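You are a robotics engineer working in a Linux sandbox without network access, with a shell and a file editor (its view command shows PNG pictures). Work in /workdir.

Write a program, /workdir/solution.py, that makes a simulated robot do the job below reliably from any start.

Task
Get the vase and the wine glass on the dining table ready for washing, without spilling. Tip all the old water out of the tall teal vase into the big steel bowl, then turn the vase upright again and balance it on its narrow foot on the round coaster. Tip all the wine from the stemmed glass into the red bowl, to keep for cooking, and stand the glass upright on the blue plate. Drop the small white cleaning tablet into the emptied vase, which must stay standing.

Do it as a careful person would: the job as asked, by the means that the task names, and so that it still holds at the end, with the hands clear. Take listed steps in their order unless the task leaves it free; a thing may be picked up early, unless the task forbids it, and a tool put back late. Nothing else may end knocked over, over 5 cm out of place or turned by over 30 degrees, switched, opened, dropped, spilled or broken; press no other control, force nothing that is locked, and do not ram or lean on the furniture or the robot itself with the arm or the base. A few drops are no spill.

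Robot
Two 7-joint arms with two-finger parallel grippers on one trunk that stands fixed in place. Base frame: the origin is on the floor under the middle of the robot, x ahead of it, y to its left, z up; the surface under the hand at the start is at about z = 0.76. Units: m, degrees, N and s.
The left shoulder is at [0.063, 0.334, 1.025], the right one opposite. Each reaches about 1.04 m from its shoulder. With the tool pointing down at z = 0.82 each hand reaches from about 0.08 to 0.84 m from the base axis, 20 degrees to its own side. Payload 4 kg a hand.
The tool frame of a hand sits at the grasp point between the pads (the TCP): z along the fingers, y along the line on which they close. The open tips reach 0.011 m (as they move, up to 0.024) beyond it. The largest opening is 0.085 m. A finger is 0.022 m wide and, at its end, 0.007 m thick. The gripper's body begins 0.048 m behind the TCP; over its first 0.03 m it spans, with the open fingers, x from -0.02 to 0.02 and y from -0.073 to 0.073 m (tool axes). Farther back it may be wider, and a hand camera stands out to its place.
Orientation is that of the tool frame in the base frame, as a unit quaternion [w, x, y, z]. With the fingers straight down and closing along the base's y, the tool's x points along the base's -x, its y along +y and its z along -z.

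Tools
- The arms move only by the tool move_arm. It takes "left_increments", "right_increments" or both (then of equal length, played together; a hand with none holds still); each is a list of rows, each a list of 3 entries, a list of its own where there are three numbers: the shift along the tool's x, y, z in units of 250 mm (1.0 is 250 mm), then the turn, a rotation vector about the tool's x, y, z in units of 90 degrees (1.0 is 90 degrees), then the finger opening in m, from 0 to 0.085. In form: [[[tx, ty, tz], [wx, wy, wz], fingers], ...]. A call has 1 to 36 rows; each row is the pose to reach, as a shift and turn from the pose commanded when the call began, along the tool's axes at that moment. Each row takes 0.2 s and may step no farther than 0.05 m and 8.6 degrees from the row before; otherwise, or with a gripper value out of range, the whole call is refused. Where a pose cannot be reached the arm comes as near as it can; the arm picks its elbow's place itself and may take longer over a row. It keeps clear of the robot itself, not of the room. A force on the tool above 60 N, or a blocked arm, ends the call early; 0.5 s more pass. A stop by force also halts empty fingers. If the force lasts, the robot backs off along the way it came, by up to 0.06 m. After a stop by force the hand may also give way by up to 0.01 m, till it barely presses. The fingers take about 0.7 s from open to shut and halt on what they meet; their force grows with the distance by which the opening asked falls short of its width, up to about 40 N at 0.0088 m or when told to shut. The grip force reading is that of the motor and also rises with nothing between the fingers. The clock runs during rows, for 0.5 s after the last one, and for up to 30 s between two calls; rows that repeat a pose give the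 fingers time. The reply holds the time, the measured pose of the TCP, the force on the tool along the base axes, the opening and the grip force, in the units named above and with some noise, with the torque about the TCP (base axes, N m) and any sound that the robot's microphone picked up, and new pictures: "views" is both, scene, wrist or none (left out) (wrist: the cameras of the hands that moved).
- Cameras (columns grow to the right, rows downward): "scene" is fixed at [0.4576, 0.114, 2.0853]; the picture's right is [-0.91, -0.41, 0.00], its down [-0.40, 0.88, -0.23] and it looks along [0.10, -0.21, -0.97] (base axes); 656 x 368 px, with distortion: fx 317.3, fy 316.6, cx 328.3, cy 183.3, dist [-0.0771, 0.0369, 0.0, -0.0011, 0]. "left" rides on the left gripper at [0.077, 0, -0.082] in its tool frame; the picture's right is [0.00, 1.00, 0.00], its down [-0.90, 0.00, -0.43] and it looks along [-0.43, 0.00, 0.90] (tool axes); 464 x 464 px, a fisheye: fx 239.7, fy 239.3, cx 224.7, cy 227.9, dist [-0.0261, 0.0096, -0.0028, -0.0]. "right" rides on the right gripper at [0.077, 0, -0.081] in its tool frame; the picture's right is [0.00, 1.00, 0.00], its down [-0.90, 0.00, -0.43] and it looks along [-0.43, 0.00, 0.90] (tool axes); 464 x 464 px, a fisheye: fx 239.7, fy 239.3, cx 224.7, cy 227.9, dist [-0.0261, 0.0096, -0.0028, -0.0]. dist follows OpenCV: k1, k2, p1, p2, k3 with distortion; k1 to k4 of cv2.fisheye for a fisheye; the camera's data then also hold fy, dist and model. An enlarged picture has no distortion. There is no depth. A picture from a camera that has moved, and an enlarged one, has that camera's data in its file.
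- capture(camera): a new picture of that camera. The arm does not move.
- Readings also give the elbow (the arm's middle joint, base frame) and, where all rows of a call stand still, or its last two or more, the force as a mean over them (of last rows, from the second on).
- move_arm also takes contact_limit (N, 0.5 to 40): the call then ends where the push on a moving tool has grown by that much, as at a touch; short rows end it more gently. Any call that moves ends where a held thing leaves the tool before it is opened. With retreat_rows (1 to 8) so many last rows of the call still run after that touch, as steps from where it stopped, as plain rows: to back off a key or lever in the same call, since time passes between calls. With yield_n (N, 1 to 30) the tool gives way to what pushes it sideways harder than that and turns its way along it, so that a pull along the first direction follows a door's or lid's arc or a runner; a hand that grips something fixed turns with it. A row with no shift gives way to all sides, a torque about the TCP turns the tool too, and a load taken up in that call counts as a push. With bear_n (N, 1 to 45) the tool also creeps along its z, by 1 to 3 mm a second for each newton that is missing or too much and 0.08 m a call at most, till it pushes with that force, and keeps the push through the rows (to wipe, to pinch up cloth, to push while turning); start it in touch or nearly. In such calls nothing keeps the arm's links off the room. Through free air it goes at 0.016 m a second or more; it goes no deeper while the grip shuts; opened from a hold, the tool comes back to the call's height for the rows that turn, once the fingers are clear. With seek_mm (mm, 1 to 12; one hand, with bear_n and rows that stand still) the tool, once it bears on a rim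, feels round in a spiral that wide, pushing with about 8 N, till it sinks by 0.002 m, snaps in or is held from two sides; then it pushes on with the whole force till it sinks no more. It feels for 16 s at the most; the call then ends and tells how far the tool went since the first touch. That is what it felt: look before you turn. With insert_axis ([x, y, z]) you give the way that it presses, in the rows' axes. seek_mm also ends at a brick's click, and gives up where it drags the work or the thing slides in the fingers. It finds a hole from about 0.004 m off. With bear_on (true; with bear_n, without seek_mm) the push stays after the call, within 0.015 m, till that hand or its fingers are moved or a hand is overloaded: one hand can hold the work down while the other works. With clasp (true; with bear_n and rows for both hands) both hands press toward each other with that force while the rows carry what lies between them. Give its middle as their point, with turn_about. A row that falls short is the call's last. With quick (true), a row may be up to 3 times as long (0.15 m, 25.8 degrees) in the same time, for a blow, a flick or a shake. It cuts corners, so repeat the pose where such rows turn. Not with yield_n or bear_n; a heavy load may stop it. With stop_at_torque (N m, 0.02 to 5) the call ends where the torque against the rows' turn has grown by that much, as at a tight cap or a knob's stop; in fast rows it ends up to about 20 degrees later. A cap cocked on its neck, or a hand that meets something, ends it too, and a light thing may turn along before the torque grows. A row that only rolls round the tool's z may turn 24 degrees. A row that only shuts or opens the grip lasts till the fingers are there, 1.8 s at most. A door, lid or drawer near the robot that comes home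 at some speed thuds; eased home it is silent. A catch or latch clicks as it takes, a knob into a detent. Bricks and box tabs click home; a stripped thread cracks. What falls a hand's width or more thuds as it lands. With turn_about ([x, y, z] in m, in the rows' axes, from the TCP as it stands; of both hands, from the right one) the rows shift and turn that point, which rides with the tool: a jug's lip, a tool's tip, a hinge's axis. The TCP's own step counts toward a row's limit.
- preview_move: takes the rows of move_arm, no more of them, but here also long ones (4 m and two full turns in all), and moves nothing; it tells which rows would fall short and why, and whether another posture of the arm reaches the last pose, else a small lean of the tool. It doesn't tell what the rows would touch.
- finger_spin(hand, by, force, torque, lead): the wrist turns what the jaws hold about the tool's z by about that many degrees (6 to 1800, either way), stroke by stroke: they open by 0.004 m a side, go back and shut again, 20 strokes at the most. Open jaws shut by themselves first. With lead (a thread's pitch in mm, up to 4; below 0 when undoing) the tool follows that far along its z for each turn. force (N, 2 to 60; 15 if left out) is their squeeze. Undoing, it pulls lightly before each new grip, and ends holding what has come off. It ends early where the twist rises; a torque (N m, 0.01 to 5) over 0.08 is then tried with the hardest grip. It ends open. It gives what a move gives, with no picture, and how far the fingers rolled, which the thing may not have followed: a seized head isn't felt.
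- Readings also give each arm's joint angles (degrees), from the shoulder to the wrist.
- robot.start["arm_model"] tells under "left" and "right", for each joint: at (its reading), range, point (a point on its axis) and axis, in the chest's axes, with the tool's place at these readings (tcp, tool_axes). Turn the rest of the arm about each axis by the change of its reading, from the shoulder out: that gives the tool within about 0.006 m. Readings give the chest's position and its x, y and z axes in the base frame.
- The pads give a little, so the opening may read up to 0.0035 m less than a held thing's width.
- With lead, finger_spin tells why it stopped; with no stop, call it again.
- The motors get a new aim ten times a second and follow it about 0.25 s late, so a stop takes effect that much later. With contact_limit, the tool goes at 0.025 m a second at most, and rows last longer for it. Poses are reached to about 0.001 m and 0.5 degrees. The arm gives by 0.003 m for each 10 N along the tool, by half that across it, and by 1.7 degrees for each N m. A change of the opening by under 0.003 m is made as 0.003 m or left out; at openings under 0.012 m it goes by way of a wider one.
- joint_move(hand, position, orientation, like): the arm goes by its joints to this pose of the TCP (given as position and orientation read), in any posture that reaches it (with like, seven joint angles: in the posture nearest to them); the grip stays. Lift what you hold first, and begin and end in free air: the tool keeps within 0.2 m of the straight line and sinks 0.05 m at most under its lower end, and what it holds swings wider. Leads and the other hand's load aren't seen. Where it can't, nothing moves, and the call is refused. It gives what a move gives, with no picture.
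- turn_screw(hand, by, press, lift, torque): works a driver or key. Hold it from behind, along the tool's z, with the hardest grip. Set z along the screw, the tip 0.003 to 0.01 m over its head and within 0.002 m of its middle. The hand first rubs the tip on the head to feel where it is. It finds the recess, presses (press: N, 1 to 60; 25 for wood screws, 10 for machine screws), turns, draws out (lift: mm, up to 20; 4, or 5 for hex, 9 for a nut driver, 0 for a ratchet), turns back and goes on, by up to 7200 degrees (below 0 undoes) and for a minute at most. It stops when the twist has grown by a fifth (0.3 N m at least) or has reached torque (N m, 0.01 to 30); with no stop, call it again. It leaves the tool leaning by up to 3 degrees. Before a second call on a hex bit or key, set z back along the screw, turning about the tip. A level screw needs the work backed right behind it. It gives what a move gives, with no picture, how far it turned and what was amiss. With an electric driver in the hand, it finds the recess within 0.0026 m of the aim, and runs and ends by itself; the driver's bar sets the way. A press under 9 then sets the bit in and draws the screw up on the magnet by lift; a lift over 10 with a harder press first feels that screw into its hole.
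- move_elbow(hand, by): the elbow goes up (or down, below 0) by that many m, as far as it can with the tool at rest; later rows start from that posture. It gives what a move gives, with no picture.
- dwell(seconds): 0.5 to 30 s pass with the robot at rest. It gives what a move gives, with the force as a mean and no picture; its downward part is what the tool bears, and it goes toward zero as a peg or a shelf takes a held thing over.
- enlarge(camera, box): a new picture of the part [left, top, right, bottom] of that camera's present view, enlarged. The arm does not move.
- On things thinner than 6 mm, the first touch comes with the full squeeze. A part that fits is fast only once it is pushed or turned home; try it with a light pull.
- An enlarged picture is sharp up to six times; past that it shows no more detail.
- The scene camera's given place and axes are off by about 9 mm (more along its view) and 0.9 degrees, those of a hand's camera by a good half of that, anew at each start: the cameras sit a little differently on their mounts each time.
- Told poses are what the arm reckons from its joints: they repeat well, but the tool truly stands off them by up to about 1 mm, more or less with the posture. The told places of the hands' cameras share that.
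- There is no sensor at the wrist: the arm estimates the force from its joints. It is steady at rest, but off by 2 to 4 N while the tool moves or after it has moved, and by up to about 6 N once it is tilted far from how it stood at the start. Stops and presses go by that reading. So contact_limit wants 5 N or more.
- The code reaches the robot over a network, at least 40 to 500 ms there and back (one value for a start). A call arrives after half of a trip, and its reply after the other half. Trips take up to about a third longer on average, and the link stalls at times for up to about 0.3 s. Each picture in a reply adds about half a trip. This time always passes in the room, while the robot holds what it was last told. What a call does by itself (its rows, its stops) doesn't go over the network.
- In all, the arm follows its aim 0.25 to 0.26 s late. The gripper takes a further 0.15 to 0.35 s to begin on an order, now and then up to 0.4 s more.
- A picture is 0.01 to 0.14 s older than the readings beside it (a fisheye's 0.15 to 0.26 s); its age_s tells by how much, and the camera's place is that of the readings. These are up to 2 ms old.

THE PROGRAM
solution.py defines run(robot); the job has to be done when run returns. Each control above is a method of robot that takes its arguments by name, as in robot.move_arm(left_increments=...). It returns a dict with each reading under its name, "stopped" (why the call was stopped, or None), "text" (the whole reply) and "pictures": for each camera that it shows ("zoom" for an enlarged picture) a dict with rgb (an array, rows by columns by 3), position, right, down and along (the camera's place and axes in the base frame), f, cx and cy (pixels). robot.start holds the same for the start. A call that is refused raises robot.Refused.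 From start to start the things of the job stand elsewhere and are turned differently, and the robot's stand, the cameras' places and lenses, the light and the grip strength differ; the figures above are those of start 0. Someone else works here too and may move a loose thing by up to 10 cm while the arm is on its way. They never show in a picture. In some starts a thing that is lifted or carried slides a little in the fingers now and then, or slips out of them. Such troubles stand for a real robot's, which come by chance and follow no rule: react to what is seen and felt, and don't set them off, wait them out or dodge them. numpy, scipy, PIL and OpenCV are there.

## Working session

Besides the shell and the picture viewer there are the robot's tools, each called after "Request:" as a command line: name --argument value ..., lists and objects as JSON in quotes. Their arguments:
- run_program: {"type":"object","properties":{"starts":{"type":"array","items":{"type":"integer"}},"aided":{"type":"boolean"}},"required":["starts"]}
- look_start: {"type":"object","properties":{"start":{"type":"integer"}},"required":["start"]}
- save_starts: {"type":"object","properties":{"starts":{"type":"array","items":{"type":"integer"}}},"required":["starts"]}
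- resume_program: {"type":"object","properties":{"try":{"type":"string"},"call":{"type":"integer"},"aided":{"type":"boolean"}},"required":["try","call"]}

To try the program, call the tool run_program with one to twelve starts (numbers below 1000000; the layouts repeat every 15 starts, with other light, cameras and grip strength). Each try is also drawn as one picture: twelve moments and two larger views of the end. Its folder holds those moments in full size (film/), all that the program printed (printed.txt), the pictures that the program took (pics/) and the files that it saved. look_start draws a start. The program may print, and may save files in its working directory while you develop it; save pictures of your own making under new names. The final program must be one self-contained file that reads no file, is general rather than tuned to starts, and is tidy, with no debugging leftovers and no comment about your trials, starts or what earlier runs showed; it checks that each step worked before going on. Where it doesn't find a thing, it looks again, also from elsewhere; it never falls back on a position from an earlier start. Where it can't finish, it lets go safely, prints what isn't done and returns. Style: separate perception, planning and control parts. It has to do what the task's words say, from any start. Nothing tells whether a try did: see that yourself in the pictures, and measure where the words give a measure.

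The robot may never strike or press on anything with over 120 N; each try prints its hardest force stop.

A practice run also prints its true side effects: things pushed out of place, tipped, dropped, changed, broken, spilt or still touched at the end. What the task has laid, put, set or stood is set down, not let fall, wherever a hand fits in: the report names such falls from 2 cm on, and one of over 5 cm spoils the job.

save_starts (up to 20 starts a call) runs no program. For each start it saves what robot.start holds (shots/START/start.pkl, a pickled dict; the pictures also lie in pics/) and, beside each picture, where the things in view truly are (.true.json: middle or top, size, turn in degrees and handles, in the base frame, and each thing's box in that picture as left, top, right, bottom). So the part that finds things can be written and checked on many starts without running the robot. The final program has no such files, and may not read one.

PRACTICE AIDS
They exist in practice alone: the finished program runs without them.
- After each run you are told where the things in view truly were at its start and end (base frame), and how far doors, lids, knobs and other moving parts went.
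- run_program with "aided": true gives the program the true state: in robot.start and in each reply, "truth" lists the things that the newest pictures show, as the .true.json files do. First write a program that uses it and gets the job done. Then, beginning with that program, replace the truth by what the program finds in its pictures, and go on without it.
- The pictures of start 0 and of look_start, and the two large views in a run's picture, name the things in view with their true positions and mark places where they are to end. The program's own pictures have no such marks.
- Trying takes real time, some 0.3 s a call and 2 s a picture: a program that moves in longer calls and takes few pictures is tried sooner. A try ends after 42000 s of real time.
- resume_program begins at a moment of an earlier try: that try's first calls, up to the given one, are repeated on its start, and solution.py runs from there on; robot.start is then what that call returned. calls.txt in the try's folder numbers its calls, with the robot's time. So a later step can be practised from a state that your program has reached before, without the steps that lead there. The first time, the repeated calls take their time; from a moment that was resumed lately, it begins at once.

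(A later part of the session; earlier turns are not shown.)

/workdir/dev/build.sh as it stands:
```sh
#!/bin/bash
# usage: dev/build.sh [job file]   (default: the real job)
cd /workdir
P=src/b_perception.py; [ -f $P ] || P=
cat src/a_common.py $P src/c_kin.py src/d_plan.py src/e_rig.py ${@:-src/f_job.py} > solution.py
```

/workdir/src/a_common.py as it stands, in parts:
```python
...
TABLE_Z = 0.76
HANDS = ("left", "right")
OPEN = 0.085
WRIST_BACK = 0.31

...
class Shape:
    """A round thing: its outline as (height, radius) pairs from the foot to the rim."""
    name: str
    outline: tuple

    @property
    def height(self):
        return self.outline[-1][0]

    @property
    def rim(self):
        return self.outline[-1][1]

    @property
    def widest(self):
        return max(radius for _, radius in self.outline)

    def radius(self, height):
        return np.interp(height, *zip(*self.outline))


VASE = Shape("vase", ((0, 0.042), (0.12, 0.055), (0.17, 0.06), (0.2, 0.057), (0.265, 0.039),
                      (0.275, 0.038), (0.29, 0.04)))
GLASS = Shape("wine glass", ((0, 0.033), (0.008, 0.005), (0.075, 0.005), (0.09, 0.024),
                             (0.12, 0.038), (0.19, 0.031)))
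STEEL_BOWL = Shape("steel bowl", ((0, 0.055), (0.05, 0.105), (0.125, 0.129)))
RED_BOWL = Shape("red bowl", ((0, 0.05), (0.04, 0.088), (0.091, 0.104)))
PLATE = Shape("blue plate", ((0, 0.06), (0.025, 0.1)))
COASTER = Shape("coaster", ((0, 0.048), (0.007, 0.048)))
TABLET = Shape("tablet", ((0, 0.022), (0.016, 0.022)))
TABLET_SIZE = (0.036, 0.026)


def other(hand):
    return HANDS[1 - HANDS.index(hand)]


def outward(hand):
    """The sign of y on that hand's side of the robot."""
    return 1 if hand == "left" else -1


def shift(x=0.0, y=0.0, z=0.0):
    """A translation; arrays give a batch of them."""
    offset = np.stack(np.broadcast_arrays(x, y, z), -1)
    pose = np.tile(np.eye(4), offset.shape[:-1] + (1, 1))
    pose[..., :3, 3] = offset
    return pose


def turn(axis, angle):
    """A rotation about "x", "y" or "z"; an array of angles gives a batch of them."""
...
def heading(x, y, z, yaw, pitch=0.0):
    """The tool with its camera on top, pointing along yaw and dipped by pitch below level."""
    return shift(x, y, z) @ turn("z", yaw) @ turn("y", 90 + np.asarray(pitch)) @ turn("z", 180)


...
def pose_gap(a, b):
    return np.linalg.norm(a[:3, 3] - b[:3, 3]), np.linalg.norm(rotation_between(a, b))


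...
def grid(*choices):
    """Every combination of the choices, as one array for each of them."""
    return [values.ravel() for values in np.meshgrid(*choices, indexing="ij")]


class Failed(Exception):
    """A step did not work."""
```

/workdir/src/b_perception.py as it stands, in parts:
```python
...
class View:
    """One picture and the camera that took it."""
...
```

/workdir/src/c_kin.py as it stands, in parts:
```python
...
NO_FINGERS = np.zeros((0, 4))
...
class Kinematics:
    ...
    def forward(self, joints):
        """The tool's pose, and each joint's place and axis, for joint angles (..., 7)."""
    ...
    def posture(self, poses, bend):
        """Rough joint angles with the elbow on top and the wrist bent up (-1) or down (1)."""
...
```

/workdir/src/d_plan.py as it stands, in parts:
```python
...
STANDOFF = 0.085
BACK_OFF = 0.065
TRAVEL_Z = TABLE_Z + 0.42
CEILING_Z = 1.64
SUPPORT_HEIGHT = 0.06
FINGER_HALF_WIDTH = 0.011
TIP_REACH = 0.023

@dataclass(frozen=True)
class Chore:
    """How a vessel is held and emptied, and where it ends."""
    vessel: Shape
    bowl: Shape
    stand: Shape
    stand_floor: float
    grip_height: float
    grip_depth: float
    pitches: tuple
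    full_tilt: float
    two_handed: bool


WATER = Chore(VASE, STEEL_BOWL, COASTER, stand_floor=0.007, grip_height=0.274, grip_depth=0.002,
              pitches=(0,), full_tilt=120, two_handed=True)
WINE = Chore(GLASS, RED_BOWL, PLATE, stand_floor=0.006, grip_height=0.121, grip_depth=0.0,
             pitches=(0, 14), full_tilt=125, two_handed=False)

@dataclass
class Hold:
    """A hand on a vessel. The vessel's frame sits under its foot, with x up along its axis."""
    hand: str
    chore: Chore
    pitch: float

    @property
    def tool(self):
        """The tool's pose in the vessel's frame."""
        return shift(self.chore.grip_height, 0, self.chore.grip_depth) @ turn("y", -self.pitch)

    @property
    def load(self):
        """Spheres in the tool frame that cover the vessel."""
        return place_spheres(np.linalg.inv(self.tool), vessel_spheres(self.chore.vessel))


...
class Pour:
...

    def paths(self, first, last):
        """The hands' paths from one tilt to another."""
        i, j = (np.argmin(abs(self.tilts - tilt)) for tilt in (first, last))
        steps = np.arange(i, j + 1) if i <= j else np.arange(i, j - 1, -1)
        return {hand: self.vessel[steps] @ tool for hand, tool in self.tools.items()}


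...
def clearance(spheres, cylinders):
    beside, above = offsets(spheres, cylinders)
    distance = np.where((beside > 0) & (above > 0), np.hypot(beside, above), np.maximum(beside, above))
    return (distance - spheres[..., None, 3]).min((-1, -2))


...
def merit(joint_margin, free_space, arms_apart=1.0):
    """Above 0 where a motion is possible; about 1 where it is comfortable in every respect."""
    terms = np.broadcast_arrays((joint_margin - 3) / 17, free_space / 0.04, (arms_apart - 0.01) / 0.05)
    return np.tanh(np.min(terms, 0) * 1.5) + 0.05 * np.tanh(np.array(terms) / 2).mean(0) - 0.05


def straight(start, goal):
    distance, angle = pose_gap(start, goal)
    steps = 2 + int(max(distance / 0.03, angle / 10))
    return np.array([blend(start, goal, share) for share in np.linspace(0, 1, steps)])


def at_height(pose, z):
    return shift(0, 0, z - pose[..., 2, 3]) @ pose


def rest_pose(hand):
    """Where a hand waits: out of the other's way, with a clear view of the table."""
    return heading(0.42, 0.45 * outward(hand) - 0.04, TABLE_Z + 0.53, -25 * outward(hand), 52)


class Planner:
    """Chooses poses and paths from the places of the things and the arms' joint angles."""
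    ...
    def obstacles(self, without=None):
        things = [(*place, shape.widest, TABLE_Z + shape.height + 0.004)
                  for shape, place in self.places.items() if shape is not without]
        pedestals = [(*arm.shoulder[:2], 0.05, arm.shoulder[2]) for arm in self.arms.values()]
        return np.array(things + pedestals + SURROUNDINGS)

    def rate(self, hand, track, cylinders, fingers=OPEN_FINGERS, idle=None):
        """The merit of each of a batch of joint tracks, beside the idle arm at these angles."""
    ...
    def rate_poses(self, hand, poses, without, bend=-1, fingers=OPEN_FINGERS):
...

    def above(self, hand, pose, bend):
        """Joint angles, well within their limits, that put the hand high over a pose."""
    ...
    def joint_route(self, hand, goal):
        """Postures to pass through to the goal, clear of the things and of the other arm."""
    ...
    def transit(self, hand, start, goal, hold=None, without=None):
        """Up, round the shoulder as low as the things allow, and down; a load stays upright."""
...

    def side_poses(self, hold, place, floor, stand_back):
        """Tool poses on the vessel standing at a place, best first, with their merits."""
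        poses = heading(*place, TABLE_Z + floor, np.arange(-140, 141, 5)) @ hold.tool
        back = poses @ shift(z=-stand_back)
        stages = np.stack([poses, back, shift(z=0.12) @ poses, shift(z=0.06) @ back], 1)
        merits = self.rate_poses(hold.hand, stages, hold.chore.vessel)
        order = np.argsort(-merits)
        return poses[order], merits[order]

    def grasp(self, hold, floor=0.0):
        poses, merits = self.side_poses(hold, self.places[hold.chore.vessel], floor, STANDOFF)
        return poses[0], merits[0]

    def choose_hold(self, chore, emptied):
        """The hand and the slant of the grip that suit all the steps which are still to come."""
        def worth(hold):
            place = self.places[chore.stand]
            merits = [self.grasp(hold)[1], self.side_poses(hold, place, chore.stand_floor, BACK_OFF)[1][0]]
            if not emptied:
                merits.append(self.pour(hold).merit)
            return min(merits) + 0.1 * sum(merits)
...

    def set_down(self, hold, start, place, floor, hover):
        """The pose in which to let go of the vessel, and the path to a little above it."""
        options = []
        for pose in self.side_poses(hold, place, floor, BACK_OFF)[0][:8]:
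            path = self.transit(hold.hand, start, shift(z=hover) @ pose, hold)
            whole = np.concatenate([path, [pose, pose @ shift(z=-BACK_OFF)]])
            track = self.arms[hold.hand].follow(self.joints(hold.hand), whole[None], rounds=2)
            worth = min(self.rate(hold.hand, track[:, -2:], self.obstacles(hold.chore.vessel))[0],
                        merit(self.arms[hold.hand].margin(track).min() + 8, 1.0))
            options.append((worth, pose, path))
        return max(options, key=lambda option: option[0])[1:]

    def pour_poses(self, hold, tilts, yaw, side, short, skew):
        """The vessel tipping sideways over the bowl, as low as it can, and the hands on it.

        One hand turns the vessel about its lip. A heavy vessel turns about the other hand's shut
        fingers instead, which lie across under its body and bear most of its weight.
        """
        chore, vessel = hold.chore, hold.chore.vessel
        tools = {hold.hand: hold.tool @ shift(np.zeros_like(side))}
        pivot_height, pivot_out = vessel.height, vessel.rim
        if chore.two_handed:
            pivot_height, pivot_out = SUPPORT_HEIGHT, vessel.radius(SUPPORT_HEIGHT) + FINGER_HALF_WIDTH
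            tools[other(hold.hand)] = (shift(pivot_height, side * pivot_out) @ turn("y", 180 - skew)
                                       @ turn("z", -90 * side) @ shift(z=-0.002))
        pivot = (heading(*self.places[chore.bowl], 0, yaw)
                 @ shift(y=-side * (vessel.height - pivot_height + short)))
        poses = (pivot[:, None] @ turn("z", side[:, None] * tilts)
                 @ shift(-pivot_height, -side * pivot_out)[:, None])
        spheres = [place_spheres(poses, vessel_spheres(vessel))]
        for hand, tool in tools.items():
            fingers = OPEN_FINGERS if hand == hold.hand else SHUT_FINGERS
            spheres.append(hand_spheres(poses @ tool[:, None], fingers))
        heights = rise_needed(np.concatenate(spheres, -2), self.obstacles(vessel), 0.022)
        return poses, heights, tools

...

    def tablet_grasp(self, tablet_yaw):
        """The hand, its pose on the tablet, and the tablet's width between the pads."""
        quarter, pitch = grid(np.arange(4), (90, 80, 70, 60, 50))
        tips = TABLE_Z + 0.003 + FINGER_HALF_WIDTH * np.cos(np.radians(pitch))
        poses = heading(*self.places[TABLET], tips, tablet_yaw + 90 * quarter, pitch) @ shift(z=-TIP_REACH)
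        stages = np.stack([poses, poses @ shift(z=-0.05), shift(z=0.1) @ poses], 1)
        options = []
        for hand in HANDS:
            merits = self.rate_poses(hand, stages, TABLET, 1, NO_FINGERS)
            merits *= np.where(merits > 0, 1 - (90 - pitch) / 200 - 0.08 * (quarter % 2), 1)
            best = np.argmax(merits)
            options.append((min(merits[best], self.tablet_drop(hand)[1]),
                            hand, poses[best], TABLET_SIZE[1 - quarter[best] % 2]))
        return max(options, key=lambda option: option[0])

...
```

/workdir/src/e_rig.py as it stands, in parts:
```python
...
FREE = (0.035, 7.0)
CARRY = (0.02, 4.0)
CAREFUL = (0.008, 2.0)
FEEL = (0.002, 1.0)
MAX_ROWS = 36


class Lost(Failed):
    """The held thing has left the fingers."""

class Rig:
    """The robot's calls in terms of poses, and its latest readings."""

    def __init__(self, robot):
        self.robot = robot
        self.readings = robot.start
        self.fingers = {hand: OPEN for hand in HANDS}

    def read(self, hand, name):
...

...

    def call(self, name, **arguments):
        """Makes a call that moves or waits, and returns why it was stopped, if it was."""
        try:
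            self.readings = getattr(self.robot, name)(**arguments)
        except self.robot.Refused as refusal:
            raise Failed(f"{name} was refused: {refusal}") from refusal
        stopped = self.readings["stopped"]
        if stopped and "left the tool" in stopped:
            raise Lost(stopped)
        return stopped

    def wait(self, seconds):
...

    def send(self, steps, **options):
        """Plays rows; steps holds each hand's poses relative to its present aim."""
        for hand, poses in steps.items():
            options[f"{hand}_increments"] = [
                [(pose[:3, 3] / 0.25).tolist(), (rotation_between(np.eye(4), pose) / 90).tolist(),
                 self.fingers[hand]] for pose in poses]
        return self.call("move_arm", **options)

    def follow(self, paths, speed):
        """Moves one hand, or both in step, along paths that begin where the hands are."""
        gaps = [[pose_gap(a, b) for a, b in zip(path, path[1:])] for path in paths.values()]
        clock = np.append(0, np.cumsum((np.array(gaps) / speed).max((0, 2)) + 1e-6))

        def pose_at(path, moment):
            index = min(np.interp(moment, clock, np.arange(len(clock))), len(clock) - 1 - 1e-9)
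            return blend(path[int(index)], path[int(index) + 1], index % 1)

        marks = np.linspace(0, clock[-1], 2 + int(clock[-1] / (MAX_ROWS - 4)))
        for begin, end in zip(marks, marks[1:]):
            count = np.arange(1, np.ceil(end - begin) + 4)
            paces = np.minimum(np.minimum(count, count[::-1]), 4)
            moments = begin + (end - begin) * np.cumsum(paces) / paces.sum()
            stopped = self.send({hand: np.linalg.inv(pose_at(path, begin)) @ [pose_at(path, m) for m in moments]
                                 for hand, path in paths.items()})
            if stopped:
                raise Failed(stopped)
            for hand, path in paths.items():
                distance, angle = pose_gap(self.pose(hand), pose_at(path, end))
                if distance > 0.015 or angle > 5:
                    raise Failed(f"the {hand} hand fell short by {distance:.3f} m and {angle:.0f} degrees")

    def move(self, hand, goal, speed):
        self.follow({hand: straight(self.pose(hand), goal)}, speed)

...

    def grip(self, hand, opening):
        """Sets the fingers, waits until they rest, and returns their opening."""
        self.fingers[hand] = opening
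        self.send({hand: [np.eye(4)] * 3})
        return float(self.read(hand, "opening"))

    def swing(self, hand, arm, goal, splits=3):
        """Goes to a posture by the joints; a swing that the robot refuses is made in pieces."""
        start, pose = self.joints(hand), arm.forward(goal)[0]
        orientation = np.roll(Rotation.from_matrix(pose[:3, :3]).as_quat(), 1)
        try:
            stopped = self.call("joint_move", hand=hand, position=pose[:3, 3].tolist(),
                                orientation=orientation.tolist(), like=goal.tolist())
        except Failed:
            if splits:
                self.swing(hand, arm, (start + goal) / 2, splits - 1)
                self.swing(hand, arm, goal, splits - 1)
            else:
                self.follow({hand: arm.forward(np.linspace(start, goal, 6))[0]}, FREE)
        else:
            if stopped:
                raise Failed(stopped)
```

```bash
cd /workdir && cp -r src src_v1 && python3 - <<'E'
import re
p='src/d_plan.py'; s=open(p).read()
s=s.replace('''@dataclass
class Hold:
    """A hand on a vessel. The vessel's frame sits under its foot, with x up along its axis."""
    hand: str
    chore: Chore
    pitch: float

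    @property
    def tool(self):
        """The tool's pose in the vessel's frame."""
        return shift(self.chore.grip_height, 0, self.chore.grip_depth) @ turn("y", -self.pitch)
''','''class Hold:
    """A hand on a vessel: tool is its pose in a frame under the foot, with x up along the axis."""

    def __init__(self, hand, chore, pitch):
        self.hand, self.chore = hand, chore
        self.tool = shift(chore.grip_height, 0, chore.grip_depth) @ turn("y", -pitch)
''')
s=s.replace('''        things = [(*place, shape.widest, TABLE_Z + shape.height + 0.004)
''','''        things = [(*place[:2, 3], shape.widest, place[2, 3] + shape.height + 0.004)
''')
s=s.replace('''    def side_poses(self, hold, place, floor, stand_back):''','''    def side_poses(self, hold, place, stand_back):''')
s=s.replace('''heading(*place, TABLE_Z + floor, np.arange(-140, 141, 5))''','''heading(*place[:3, 3], np.arange(-140, 141, 5))''')
s=s.replace('''    def grasp(self, hold, floor=0.0):
        poses, merits = self.side_poses(hold, self.places[hold.chore.vessel], floor, STANDOFF)
        return poses[0], merits[0]
''','''    def approach(self, hold):
        """Poses that lead from above, by way of the vessel's side, to the grip."""
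        vessel = hold.chore.vessel
        grip = self.side_poses(hold, self.places[vessel], STANDOFF)[0][0]
        stages = grip @ shift(z=np.array([-STANDOFF, -0.05, 0, 0]))
        return [at_height(stages[0], self.places[vessel][2, 3] + vessel.height + 0.07), *stages]

    def on_stand(self, chore):
        return self.places[chore.stand] @ shift(z=chore.stand.floor)

    def free_spot(self, vessel, near):
        """The nearest place on the table with room for the vessel."""
        x, y = grid(np.arange(0.38, 0.76, 0.02), np.arange(-0.5, 0.4, 0.02))
        spots = np.column_stack([x, y, np.full((len(x), 2), (TABLE_Z, vessel.widest))])
        cylinders = self.obstacles(vessel)
        room = clearance(spots[:, None], cylinders[cylinders[:, 3] > TABLE_Z])
        best = np.argmax(10 * np.minimum(room, 0.06) - np.hypot(x - near[0, 3], y - near[1, 3]))
        return shift(x[best], y[best], TABLE_Z)

    def lookouts(self, hand, place, bend):
        """Poses from which a free hand's camera sees a place, each from another side."""
        yaw, dip = grid(np.arange(-120, 121, 40), (55, 75, 95))
        poses = (heading(*place[:3, 3], yaw, dip) @ shift(z=-0.46 / np.sin(np.radians(dip)))
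                 @ turn("y", 15))
        track = self.arms[hand].posture(poses[:, None], bend)
        merits = self.rate(hand, track, self.obstacles(), idle=self.joints(other(hand)))
        sides = np.arange(0, len(poses), 3) + merits.reshape(-1, 3).argmax(1)
        return [poses[i] for i in sorted(sides, key=lambda i: -merits[i])[:3] if merits[i] > 0.2]
''')
s=s.replace('''            place = self.places[chore.stand]
            merits = [self.grasp(hold)[1], self.side_poses(hold, place, chore.stand_floor, BACK_OFF)[1][0]]
''','''            merits = [self.side_poses(hold, self.places[chore.vessel], STANDOFF)[1][0],
                      self.side_poses(hold, self.on_stand(chore), BACK_OFF)[1][0]]
''')
s=s.replace('''    def set_down(self, hold, start, place, floor, hover):
        """The pose in which to let go of the vessel, and the path to a little above it."""''','''    def carry_over(self, hold, start, place):
        """The path that brings the vessel a little above the place where it is to stand."""''')
s=s.replace("self.side_poses(hold, place, floor, BACK_OFF)[0][:8]","self.side_poses(hold, place, BACK_OFF)[0][:8]").replace("shift(z=hover) @ pose","shift(z=HOVER) @ pose")
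s=s.replace('''            options.append((worth, pose, path))
        return max(options, key=lambda option: option[0])[1:]''','''            options.append((worth, path))
        return max(options, key=lambda option: option[0])[1]''')
s=s.replace("BACK_OFF = 0.065\n","BACK_OFF = 0.065\nHOVER = 0.06\n")
s=s.replace("heading(*self.places[chore.bowl], 0, yaw)","heading(*self.places[chore.bowl][:2, 3], 0, yaw)").replace("@ shift(z=-0.002))","@ shift(z=0.001))")
s=s.replace("    stand_floor: float\n","").replace("stand_floor=0.007, ","").replace("stand_floor=0.006, ","")
i=s.index('    def tablet_grasp')
s=s[:i]+'''    def tablet_approach(self):
        """The hand for the tablet, poses that lead to the grip, and the width between the pads."""
        quarter, pitch = grid(np.arange(4), (90, 80, 70, 60, 50))
        tips = 0.003 + FINGER_HALF_WIDTH * np.cos(np.radians(pitch))
        grips = self.places[TABLET] @ heading(0, 0, tips, 90 * quarter, pitch) @ shift(z=-TIP_REACH)
        stages = grips[:, None] @ shift(z=np.array([-0.08, -0.03, 0, 0]))
        checked = np.concatenate([stages, shift(z=np.array([0.08, 0.16])) @ stages[:, :1]], 1)
        options = []
        for hand in HANDS:
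            merits = self.rate_poses(hand, checked, TABLET, 1, NO_FINGERS)
            merits *= np.where(merits > 0, 1 - (90 - pitch) / 200 - 0.08 * (quarter % 2), 1)
            best = np.argmax(merits)
            options.append((min(merits[best], self.tablet_drop(hand)[1]),
                            hand, stages[best], TABLET_SIZE[1 - quarter[best] % 2]))
        return max(options, key=lambda option: option[0])[1:]

    def tablet_drop(self, hand):
        """Poses that bring the fingertips just over the vase's mouth, and their merit."""
        yaw, pitch = grid(np.arange(-90, 91, 15), (90, 75, 60, 45, 30))
        tips = VASE.height + 0.01 + 0.015 * np.cos(np.radians(pitch))
        poses = self.places[VASE] @ heading(0, 0, tips, yaw, pitch) @ shift(z=0.004 - TIP_REACH)
        stages = shift(z=np.array([0.07, 0, 0])) @ poses[:, None]
        merits = self.rate_poses(hand, stages, None, 1, NO_FINGERS)
        best = np.argmax(merits - (90 - pitch) / 300 - abs(yaw) / 2000)
        return stages[best], merits[best]
'''
open(p,'w').write(s)

p='src/a_common.py'; s=open(p).read()
s=s.replace('''    """A round thing: its outline as (height, radius) pairs from the foot to the rim."""
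    name: str
    outline: tuple
''','''    """A round thing: (height, radius) pairs from foot to rim, and how high it holds what is on it."""
    name: str
    outline: tuple
    floor: float = 0.0
''').replace("((0, 0.06), (0.025, 0.1)))","((0, 0.06), (0.025, 0.1)), floor=0.005)").replace("(0.007, 0.048)))","(0.007, 0.048)), floor=0.007)")
s=s.replace("TABLET_SIZE = (0.036, 0.026)\n","TABLET_SIZE = (0.036, 0.026)\nTHINGS = (STEEL_BOWL, RED_BOWL, PLATE, COASTER, VASE, GLASS, TABLET)\n")
s=s.replace('HANDS = ("left", "right")\n','HANDS = ("left", "right")\nCAMERAS = (*HANDS, "scene")\n')
open(p,'w').write(s)

p='src/e_rig.py'; s=open(p).read()
s=s.replace('''class Rig:''','''class Stopped(Failed):
    """A move has ended early, on a touch."""


class Rig:''')
s=s.replace('''        """Makes a call that moves or waits, and returns why it was stopped, if it was."""''','''        """Makes a call that moves or waits, and raises if it did not run to its end."""''')
s=s.replace('''        if stopped and "left the tool" in stopped:
            raise Lost(stopped)
        return stopped
''','''        if stopped:
            raise (Lost if "left the tool" in stopped else Stopped)(stopped)
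''')
s=s.replace('''        return self.call("move_arm", **options)''','''        self.call("move_arm", **options)''')
s=s.replace("def follow(self, paths, speed):","def follow(self, paths, speed, **options):")
s=s.replace('''            stopped = self.send({hand: np.linalg.inv(pose_at(path, begin)) @ [pose_at(path, m) for m in moments]
                                 for hand, path in paths.items()})
            if stopped:
                raise Failed(stopped)
''','''            self.send({hand: np.linalg.inv(pose_at(path, begin)) @ [pose_at(path, m) for m in moments]
                       for hand, path in paths.items()}, **options)
''')
i=s.index('    def move(self'); j=s.index('    def grip(')
s=s[:i]+'''    def move(self, hand, goal, speed, **options):
        self.follow({hand: straight(self.pose(hand), goal)}, speed, **options)

    def feel(self, hand, goal):
        """Moves slowly towards the goal until the hand pushes on something; tells whether it did."""
        try:
            self.move(hand, goal, FEEL, contact_limit=6)
        except Stopped:
            return True
        return False

'''+s[j:]
i=s.index('    def swing(')
s=s[:i]+'''    def swing(self, hand, arm, goal, splits=3):
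        """Goes to a posture by the joints; a swing that the robot refuses is made in pieces."""
        start, pose = self.joints(hand), arm.forward(goal)[0]
        orientation = np.roll(Rotation.from_matrix(pose[:3, :3]).as_quat(), 1)
        try:
            self.call("joint_move", hand=hand, position=pose[:3, 3].tolist(),
                      orientation=orientation.tolist(), like=goal.tolist())
        except Refused:
            if splits:
                self.swing(hand, arm, (start + goal) / 2, splits - 1)
                self.swing(hand, arm, goal, splits - 1)
            else:
                self.follow({hand: arm.forward(np.linspace(start, goal, 6))[0]}, FREE)
'''
s=s.replace('raise Failed(f"{name} was refused','raise Refused(f"{name} was refused').replace('''class Stopped(''','''class Refused(Failed):
    """The robot would not begin a move."""


class Stopped(''')
open(p,'w').write(s)
E
cat >> src/b_perception.py <<'E'


class Eyes:
    """Takes pictures and finds the things in them."""

    def __init__(self, robot):
        self.robot = robot
        self.mounts = {camera: np.zeros(6) for camera in CAMERAS}

    def views_of(self, reply):
        return [View(camera, picture, self.mounts) for camera, picture in reply["pictures"].items()]

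    def capture(self, cameras):
        return [view for camera in cameras for view in self.views_of(self.robot.capture(camera=camera))]
E
cat > src/f_job.py <<'E'


class Moved(Failed):
    """A thing is no longer where the plan has it."""


class Job:
    """The steps of the job, each one checked before the next begins."""

    def __init__(self, robot):
        self.rig, self.eyes = Rig(robot), Eyes(robot)
        self.places = {}
        self.planner = Planner(robot.start, self.places, self.rig.joints)
        self.first_views = self.eyes.views_of(robot.start)
        self.hold = None
        self.emptied = set()
        self.tablet_in_hand = None
        self.tablet_dropped = False

    # ----- looking -----

    def notice(self, views, shapes):
        """Updates the places of the things that the views show, and returns those things."""
        seen = set()
        for shape in shapes:
            if self.hold and shape is self.hold.chore.vessel:
                self.measure_hold(views)
            elif shape is not TABLET or not (self.tablet_in_hand or self.tablet_dropped):
                place = self.eyes.find(shape, views, self.places)
                if place is not None:
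                    self.places[shape] = place
                    seen.add(shape)
        return seen

    def measure_hold(self, views):
        """Follows how the held vessel sits in the fingers."""
        hold, upright = self.hold, heading(0, 0, 0, 0)
        tool = self.rig.pose(hold.hand)
        pose = self.eyes.track(hold.chore.vessel, views, tool @ np.linalg.inv(upright @ hold.tool))
        hold.tool = np.linalg.inv(pose @ upright) @ tool
        self.places[hold.chore.vessel] = shift(*pose[:3, 3])

    def look(self, *needed):
        """Looks over the table, and from other sides as well until the needed things are seen."""
        missing = set(needed) - self.notice(self.eyes.capture(CAMERAS), THINGS)
        for hand in HANDS:
            if not missing or hand in (self.tablet_in_hand, self.hold and self.hold.hand):
                continue
            aim = self.places.get(next(iter(missing)), shift(0.55, 0.2 * outward(hand), TABLE_Z))
            for pose in self.planner.lookouts(hand, aim, self.bend(hand)):
                if missing:
                    self.travel(hand, pose, self.bend(hand))
                    missing -= self.notice(self.eyes.capture(CAMERAS), THINGS)
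            self.park(hand)
        if missing:
            raise Failed("found no " + " and no ".join(shape.name for shape in missing))

    def stays_put(self, shape):
        """Looks again, and tells whether the thing is still about where it was."""
        before = self.places[shape]
        self.look(shape)
        return pose_gap(before, self.places[shape])[0] < 0.015

    def survey(self):
        """Turns the hands to the table, and calibrates the cameras on what they see meanwhile."""
        views = self.first_views
        for share in (0.5, 1):
            for hand in HANDS:
                start, goal = self.rig.joints(hand), self.planner.above(hand, rest_pose(hand), 1)
                self.rig.swing(hand, self.planner.arms[hand], start + share * (goal - start))
            views += self.eyes.capture(CAMERAS if share == 1 else HANDS)
        self.eyes.calibrate(views)
        self.notice(views, THINGS)

    # ----- moving -----

    def bend(self, hand):
        return 1 if self.rig.joints(hand)[5] > 0 else -1

    def travel(self, hand, goal, bend):
        """Rises over everything on the table, swings across, and comes down to the goal."""
        arm, pose = self.planner.arms[hand], self.rig.pose(hand)
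        if pose[2, 3] < TRAVEL_Z - 0.02:
            self.rig.move(hand, arm.forward(self.planner.above(hand, pose, self.bend(hand)))[0], FREE)
        for joints in self.planner.joint_route(hand, self.planner.above(hand, goal, bend)):
            self.rig.swing(hand, arm, joints)
        if pose_gap(self.rig.pose(hand), goal)[0] > 0.005:
            self.rig.move(hand, goal, FREE)

    def park(self, hand):
        if pose_gap(self.rig.pose(hand), rest_pose(hand))[0] > 0.02:
            self.travel(hand, rest_pose(hand), self.bend(hand))
        if self.rig.fingers[hand] < OPEN:
            self.rig.grip(hand, OPEN)

    def close_in(self, hand, shape, stages, bend):
        """Goes through poses that lead to a thing, correcting each by a new look at it."""
        planned = self.places[shape]
        self.park(other(hand))
        self.travel(hand, stages[0], bend)
        way_back = []
        try:
            for stage in stages[1:]:
                way_back.insert(0, self.rig.pose(hand))
                seen = self.notice(self.eyes.capture([hand] if way_back[1:] else HANDS), [shape])
                distance, angle = pose_gap(planned, self.places[shape])
                if not seen or distance > 0.015 or angle > 15:
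                    raise Moved(f"the {shape.name} is not where it was")
                goal = self.places[shape] @ np.linalg.inv(planned) @ stage
                self.rig.move(hand, goal, CAREFUL, contact_limit=10)
        except Failed:
            self.rig.follow({hand: [self.rig.pose(hand), *way_back]}, CAREFUL)
            raise

    # ----- the vase and the glass -----

    def pick_up(self, chore):
        hold = self.planner.choose_hold(chore, chore in self.emptied)
        self.close_in(hold.hand, chore.vessel, self.planner.approach(hold), -1)
        width = 2 * chore.vessel.radius(chore.grip_height)
        if abs(self.rig.grip(hold.hand, width - chore.squeeze) - width) > 0.006:
            self.let_go(hold.hand)
            raise Failed(f"the fingers missed the {chore.vessel.name}")
        self.hold = hold
        self.rig.move(hold.hand, shift(z=0.02) @ self.rig.pose(hold.hand), CAREFUL)

    def let_go(self, hand):
        self.hold = None
        self.rig.grip(hand, OPEN)
        self.rig.move(hand, self.rig.pose(hand) @ shift(z=-BACK_OFF), CAREFUL)

    def carry(self, path):
        self.rig.follow({self.hold.hand: path}, CARRY)
        self.rig.move(self.hold.hand, path[-1], CAREFUL)

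    def bring_to_bowl(self):
        """Carries the vessel to where the pour begins, and returns that pour."""
        hold = self.hold
        self.look(hold.chore.bowl)
        for _ in range(TRIES):
            pour = self.planner.pour(hold)
            start = pour.start(hold.hand)
            self.carry(self.planner.transit(hold.hand, self.rig.pose(hold.hand), start, hold))
            if self.stays_put(hold.chore.bowl):
                return pour
        raise Moved(f"the {hold.chore.bowl.name} keeps moving")

    def lay_fingers_on(self, helper, pose):
        """Closes in on the vessel's side until the holding hand feels the push."""
        twists = []
        for gap in (0.006, 0.001, -0.001, -0.003, -0.005, -0.008):
            self.rig.move(helper, pose @ shift(-gap), CAREFUL)
            self.rig.wait(0.5)
            twists.append(self.rig.twist(self.hold.hand))
            if abs(twists[-1] - twists[0]) > 0.12:
                return
        raise Failed("the supporting fingers did not meet the vase")

    def tip_out(self, pour):
        """Tips the vessel slowly while it runs, lets it drip off, and turns it upright again."""
        hand, chore = self.hold.hand, self.hold.chore
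        planned = self.places[chore.bowl]
        try:
            self.rig.follow(pour.paths(0, DRY_TILT), CARRY)
            self.notice(self.eyes.capture([hand, "scene"]), [chore.bowl, chore.vessel])
            if pose_gap(planned, self.places[chore.bowl])[0] > 0.025:
                raise Moved(f"the {chore.bowl.name} is not where it was")
            self.rig.follow(pour.paths(DRY_TILT, chore.full_tilt), CAREFUL)
            self.rig.wait(4)
            self.emptied.add(chore)
        except Lost:
            self.hold = None
            raise
        finally:
            self.rig.follow(pour.paths(pour.tilt_at(hand, self.rig.pose(hand)), 0), CARRY)

    def empty(self):
        pour = self.bring_to_bowl()
        if not self.hold.chore.two_handed:
            self.tip_out(pour)
            return
        helper = other(self.hold.hand)
        on_vase = pour.start(helper)
        beside, back = on_vase @ shift(-0.025), on_vase @ shift(-0.03, 0, -0.09)
        self.rig.grip(helper, 0)
        self.travel(helper, back, -1)
        try:
            self.rig.move(helper, beside, CARRY)
            self.lay_fingers_on(helper, on_vase)
            self.tip_out(pour)
        finally:
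            self.rig.follow({helper: [self.rig.pose(helper), beside, back]}, CARRY)
            self.park(helper)

    def carry_over(self, place):
        self.carry(self.planner.carry_over(self.hold, self.rig.pose(self.hold.hand), place))

    def set_down(self, place):
        """Lowers the vessel, held upright, until its foot bears on the place, and lets go."""
        hand = self.hold.hand
        facing = (self.rig.pose(hand) @ np.linalg.inv(self.hold.tool))[:2, 2]
        goal = heading(*place[:3, 3], np.degrees(np.arctan2(facing[1], facing[0]))) @ self.hold.tool
        self.rig.move(hand, shift(z=0.025) @ goal, CAREFUL)
        for _ in range(2):
            if not self.rig.feel(hand, shift(z=-0.012) @ goal):
                raise Failed("the foot met nothing")
            if self.rig.pose(hand)[2, 3] < goal[2, 3] + 0.005:
                break
        self.places[self.hold.chore.vessel] = place
        self.let_go(hand)

    def put_on_stand(self):
        chore = self.hold.chore
        self.look(chore.stand)
        for _ in range(TRIES):
            self.carry_over(self.planner.on_stand(chore))
            if self.stays_put(chore.stand):
                self.set_down(self.planner.on_stand(chore))
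                return
        raise Moved(f"the {chore.stand.name} keeps moving")

    def is_done(self, chore):
        return chore in self.emptied and not self.hold and pose_gap(
            self.places[chore.vessel], self.planner.on_stand(chore))[0] < chore.leeway

    def do_chore(self, chore):
        """Empties a vessel and stands it in its place, as far as that is still to do."""
        if not {chore.vessel, chore.bowl, chore.stand} <= set(self.places):
            self.look(chore.vessel, chore.bowl, chore.stand)
        self.pick_up(chore)
        hand = self.hold.hand
        if chore not in self.emptied:
            self.empty()
        self.put_on_stand()
        self.look(chore.vessel)
        if not self.is_done(chore):
            raise Failed(f"the {chore.vessel.name} is not on the {chore.stand.name}")

    # ----- the tablet -----

    def pick_tablet(self):
        hand, stages, width = self.planner.tablet_approach()
        self.rig.grip(hand, width + 0.026)
        self.close_in(hand, TABLET, stages, 1)
        if abs(self.rig.grip(hand, width - 0.006) - width) > 0.004:
            self.rig.grip(hand, width + 0.026)
            raise Failed("the fingers missed the tablet")
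        self.tablet_in_hand = hand
        self.rig.move(hand, stages[0], CARRY)

    def do_tablet(self):
        if not self.tablet_in_hand:
            self.look(TABLET, VASE)
            self.pick_tablet()
        hand = self.tablet_in_hand
        stages = self.planner.tablet_drop(hand)[0]
        self.close_in(hand, VASE, stages, 1)
        if self.rig.read(hand, "opening") < self.rig.fingers[hand] + 0.002:
            raise Lost("the tablet has left the fingers")
        self.rig.grip(hand, self.rig.fingers[hand] + 0.02)
        self.tablet_in_hand = None
        self.tablet_dropped = True
        self.rig.move(hand, shift(z=0.04) @ self.rig.pose(hand), CAREFUL)
        self.rig.grip(hand, OPEN)
        pose = self.rig.pose(hand)
        lens = pose @ shift(0.077, 0, -0.082)
        self.rig.move(hand, shift(*(self.places[VASE] - lens)[:2, 3]) @ pose, CARRY)
        self.notice(self.eyes.capture([hand]), [VASE])

    # ----- the whole job -----

    def recover(self, failure):
        """Sets down what is held, clears the view and looks at how things stand."""
        if isinstance(failure, Lost):
            for hand in HANDS:
                self.rig.grip(hand, OPEN)
            self.hold = self.tablet_in_hand = None
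        if self.hold:
            spot = self.planner.free_spot(self.hold.chore.vessel, self.rig.pose(self.hold.hand))
            self.carry_over(spot)
            self.set_down(spot)
        if not isinstance(failure, Moved):
            for hand in HANDS:
                if hand != self.tablet_in_hand:
                    self.park(hand)
        self.look()

    def attempt(self, step, *arguments):
        for _ in range(TRIES):
            try:
                return step(*arguments)
            except Failed as failure:
                print(f"Starting this step again: {failure}")
                self.recover(failure)

    def run(self):
        self.survey()
        self.attempt(self.do_chore, WATER)
        self.attempt(self.do_chore, WINE)
        for hand in HANDS:
            self.park(hand)
        self.attempt(self.do_tablet)
        for hand in HANDS:
            self.park(hand)
        self.look()


def run(robot):
    Job(robot).run()
E
python3 - <<'E'
p='/workdir/src/d_plan.py'; s=open(p).read()
s=s.replace('''    pitches: tuple
    full_tilt: float
    two_handed: bool
''','''    squeeze: float
    pitches: tuple
    full_tilt: float
    two_handed: bool
    leeway: float
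''').replace("pitches=(0,), full_tilt=120, two_handed=True)","squeeze=0.02, pitches=(0,), full_tilt=120, two_handed=True, leeway=0.012)").replace("pitches=(0, 14), full_tilt=125, two_handed=False)","squeeze=0.007, pitches=(0, 14), full_tilt=125, two_handed=False, leeway=0.025)")
s=s.replace('''    def paths(self, first, last):''','''    def start(self, hand):
        return self.vessel[0] @ self.tools[hand]

    def tilt_at(self, hand, pose):
        return self.tilts[np.argmin([pose_gap(pose, step)[1] for step in self.vessel @ self.tools[hand]])]

    def paths(self, first, last):''')
open(p,'w').write(s)
p='/workdir/src/e_rig.py'; s=open(p).read()
s=s.replace("MAX_ROWS = 36\n","MAX_ROWS = 36\nDRY_TILT = 50\nTRIES = 5\n").replace('''    def call(self''','''    def twist(self, hand):
        """The torque on the tool about the line of its fingers."""
        return self.read(hand, "wrist_torque") @ self.pose(hand)[:3, 2]

    def call(self''').replace("        self.fingers[hand] = opening\n","        self.fingers[hand] = float(opening)\n")
open(p,'w').write(s)
E
cat > dev/log.py <<'E'


# ---- development only: logging, and the truth in place of perception when USE_TRUTH ----
import pickle, traceback
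NAMES={'tall vase':VASE,'steel mixing bowl':STEEL_BOWL,'coaster':COASTER,'wine glass':GLASS,'popcorn bowl':RED_BOWL,'waffle plate':PLATE,'dishwasher tablet':TABLET}
LOG={'views':[],'calls':[]}
def run(robot):
    np.set_printoptions(precision=3,suppress=True,linewidth=200)
    state={'truth':{},'job':None}; trace=open('trace.txt','w')
    def say(*a): print(*a,file=trace); trace.flush()
    def absorb(reply):
        for t in reply.get('truth') or []:
            if t['name'] in NAMES:
                sh=NAMES[t['name']]; old=state['truth'].get(sh.name); state['truth'][sh.name]=t; j=state['job']
                held=j and ((j.hold and j.hold.chore.vessel is sh) or (sh is TABLET and (j.tablet_in_hand or j.tablet_dropped)))
                if old and not held and np.linalg.norm(np.subtract(old['centre'],t['centre']))>.006:
                    m=f"TRUTH MOVED {sh.name} {old['centre']} -> {t['centre']} tilt {t['tilt']} at {j.rig.readings['time']}"; print(m); say(m)
    views_of=Eyes.views_of
    def logged_views(self,reply):
        absorb(reply); vs=views_of(self,reply); j=state['job']; r=j.rig.readings if j else robot.start
        for v in vs:
            v.index=len(LOG['views']); LOG['views'].append(dict(camera=v.camera,picture=v.picture,truth=dict(state['truth']),readings={k:x for k,x in r.items() if k not in('pictures','text','truth')}))
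        return vs
    Eyes.views_of=logged_views
    real={n:getattr(Eyes,n,None) for n in ('find','track','calibrate')}
    def true_pose(shape):
        t=state['truth'].get(shape.name)
        return t and shift(*t['centre'][:2],t['foot_top_z'][0])@turn('z',t['yaw'] if shape is TABLET else 0)
    def find(self,shape,views,places,*a,**k):
        tp=true_pose(shape); before={s.name:p for s,p in places.items()}
        r=tp if USE_TRUTH else real['find'](self,shape,views,places,*a,**k)
        LOG['calls'].append(('find',shape.name,[v.index for v in views],before,r))
        say('   find',shape.name,[v.index for v in views],None if r is None else r[:3,3],'' if r is None or tp is None else f'err {((r-tp)[:3,3]*1000).round(1)}')
        return r
    def track(self,shape,views,guess,*a,**k):
        r=guess if USE_TRUTH else real['track'](self,shape,views,guess,*a,**k)
        LOG['calls'].append(('track',shape.name,[v.index for v in views],guess,r)); t=state['truth'].get(shape.name)
        say('   track',shape.name,[v.index for v in views],None if r is None else np.round(pose_gap(guess,r),4),'' if r is None or not t else f"err {(((r@shift(z=shape.height/2))[:3,3]-t['centre'])*1000).round(1)}")
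        return r
    def calibrate(self,views):
        LOG['calls'].append(('calibrate',None,[v.index for v in views],None,None))
        if not USE_TRUTH: real['calibrate'](self,views); say('mounts',self.mounts)
    Eyes.find,Eyes.track,Eyes.calibrate=find,track,calibrate
    call=Rig.call
    def logged_call(self,name,**k):
        try: call(self,name,**k)
        except Failed as e: say('  !!',name,e); raise
        finally:
            absorb(self.readings); j=state['job']
            where='>'.join(f.name for f in traceback.extract_stack() if f.name in vars(Job) and f.name not in('run','attempt'))
            hs=[h for h in HANDS if k.get('hand')==h or h+'_increments' in k]
            m=f"{self.readings['time']:.1f} {where} {name} "+' '.join(f"{h} {self.pose(h)[:3,3]} J{self.joints(h).round().astype(int)} op {self.read(h,'opening')} {self.read(h,'grasp_force')} F{self.read(h,'force')}" for h in hs)
            if j.hold:
                T=self.pose(j.hold.hand); t=state['truth'].get(j.hold.chore.vessel.name); m+=f' twist {self.twist(j.hold.hand):.2f}'
                if t: m+=f" | tilt {t['tilt']} in hand {np.round(T[:3,:3].T@(t['centre']-T[:3,3])*1000)}"
            say(m)
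    Rig.call=logged_call
    try:
        state['job']=job=Job(robot); job.run()
    finally:
        LOG['start']={k:v for k,v in robot.start.items() if k!='pictures'}
        for v in LOG['views']:
            v['picture']=dict(v['picture']); v['picture']['rgb']=cv2.imencode('.png',np.asarray(v['picture']['rgb'],np.uint8))[1]
        pickle.dump(LOG,open('log.pkl','wb'))
E
echo "USE_TRUTH=True" > dev/truth.py; echo "USE_TRUTH=False" > dev/notruth.py; dev/build.sh src/f_job.py dev/log.py dev/truth.py; python3 -c "import solution"; df -h /workdir
```

```text
Filesystem      Size  Used Avail Use% Mounted on
/dev/vda        252G  1.6G   80G   2% /
```

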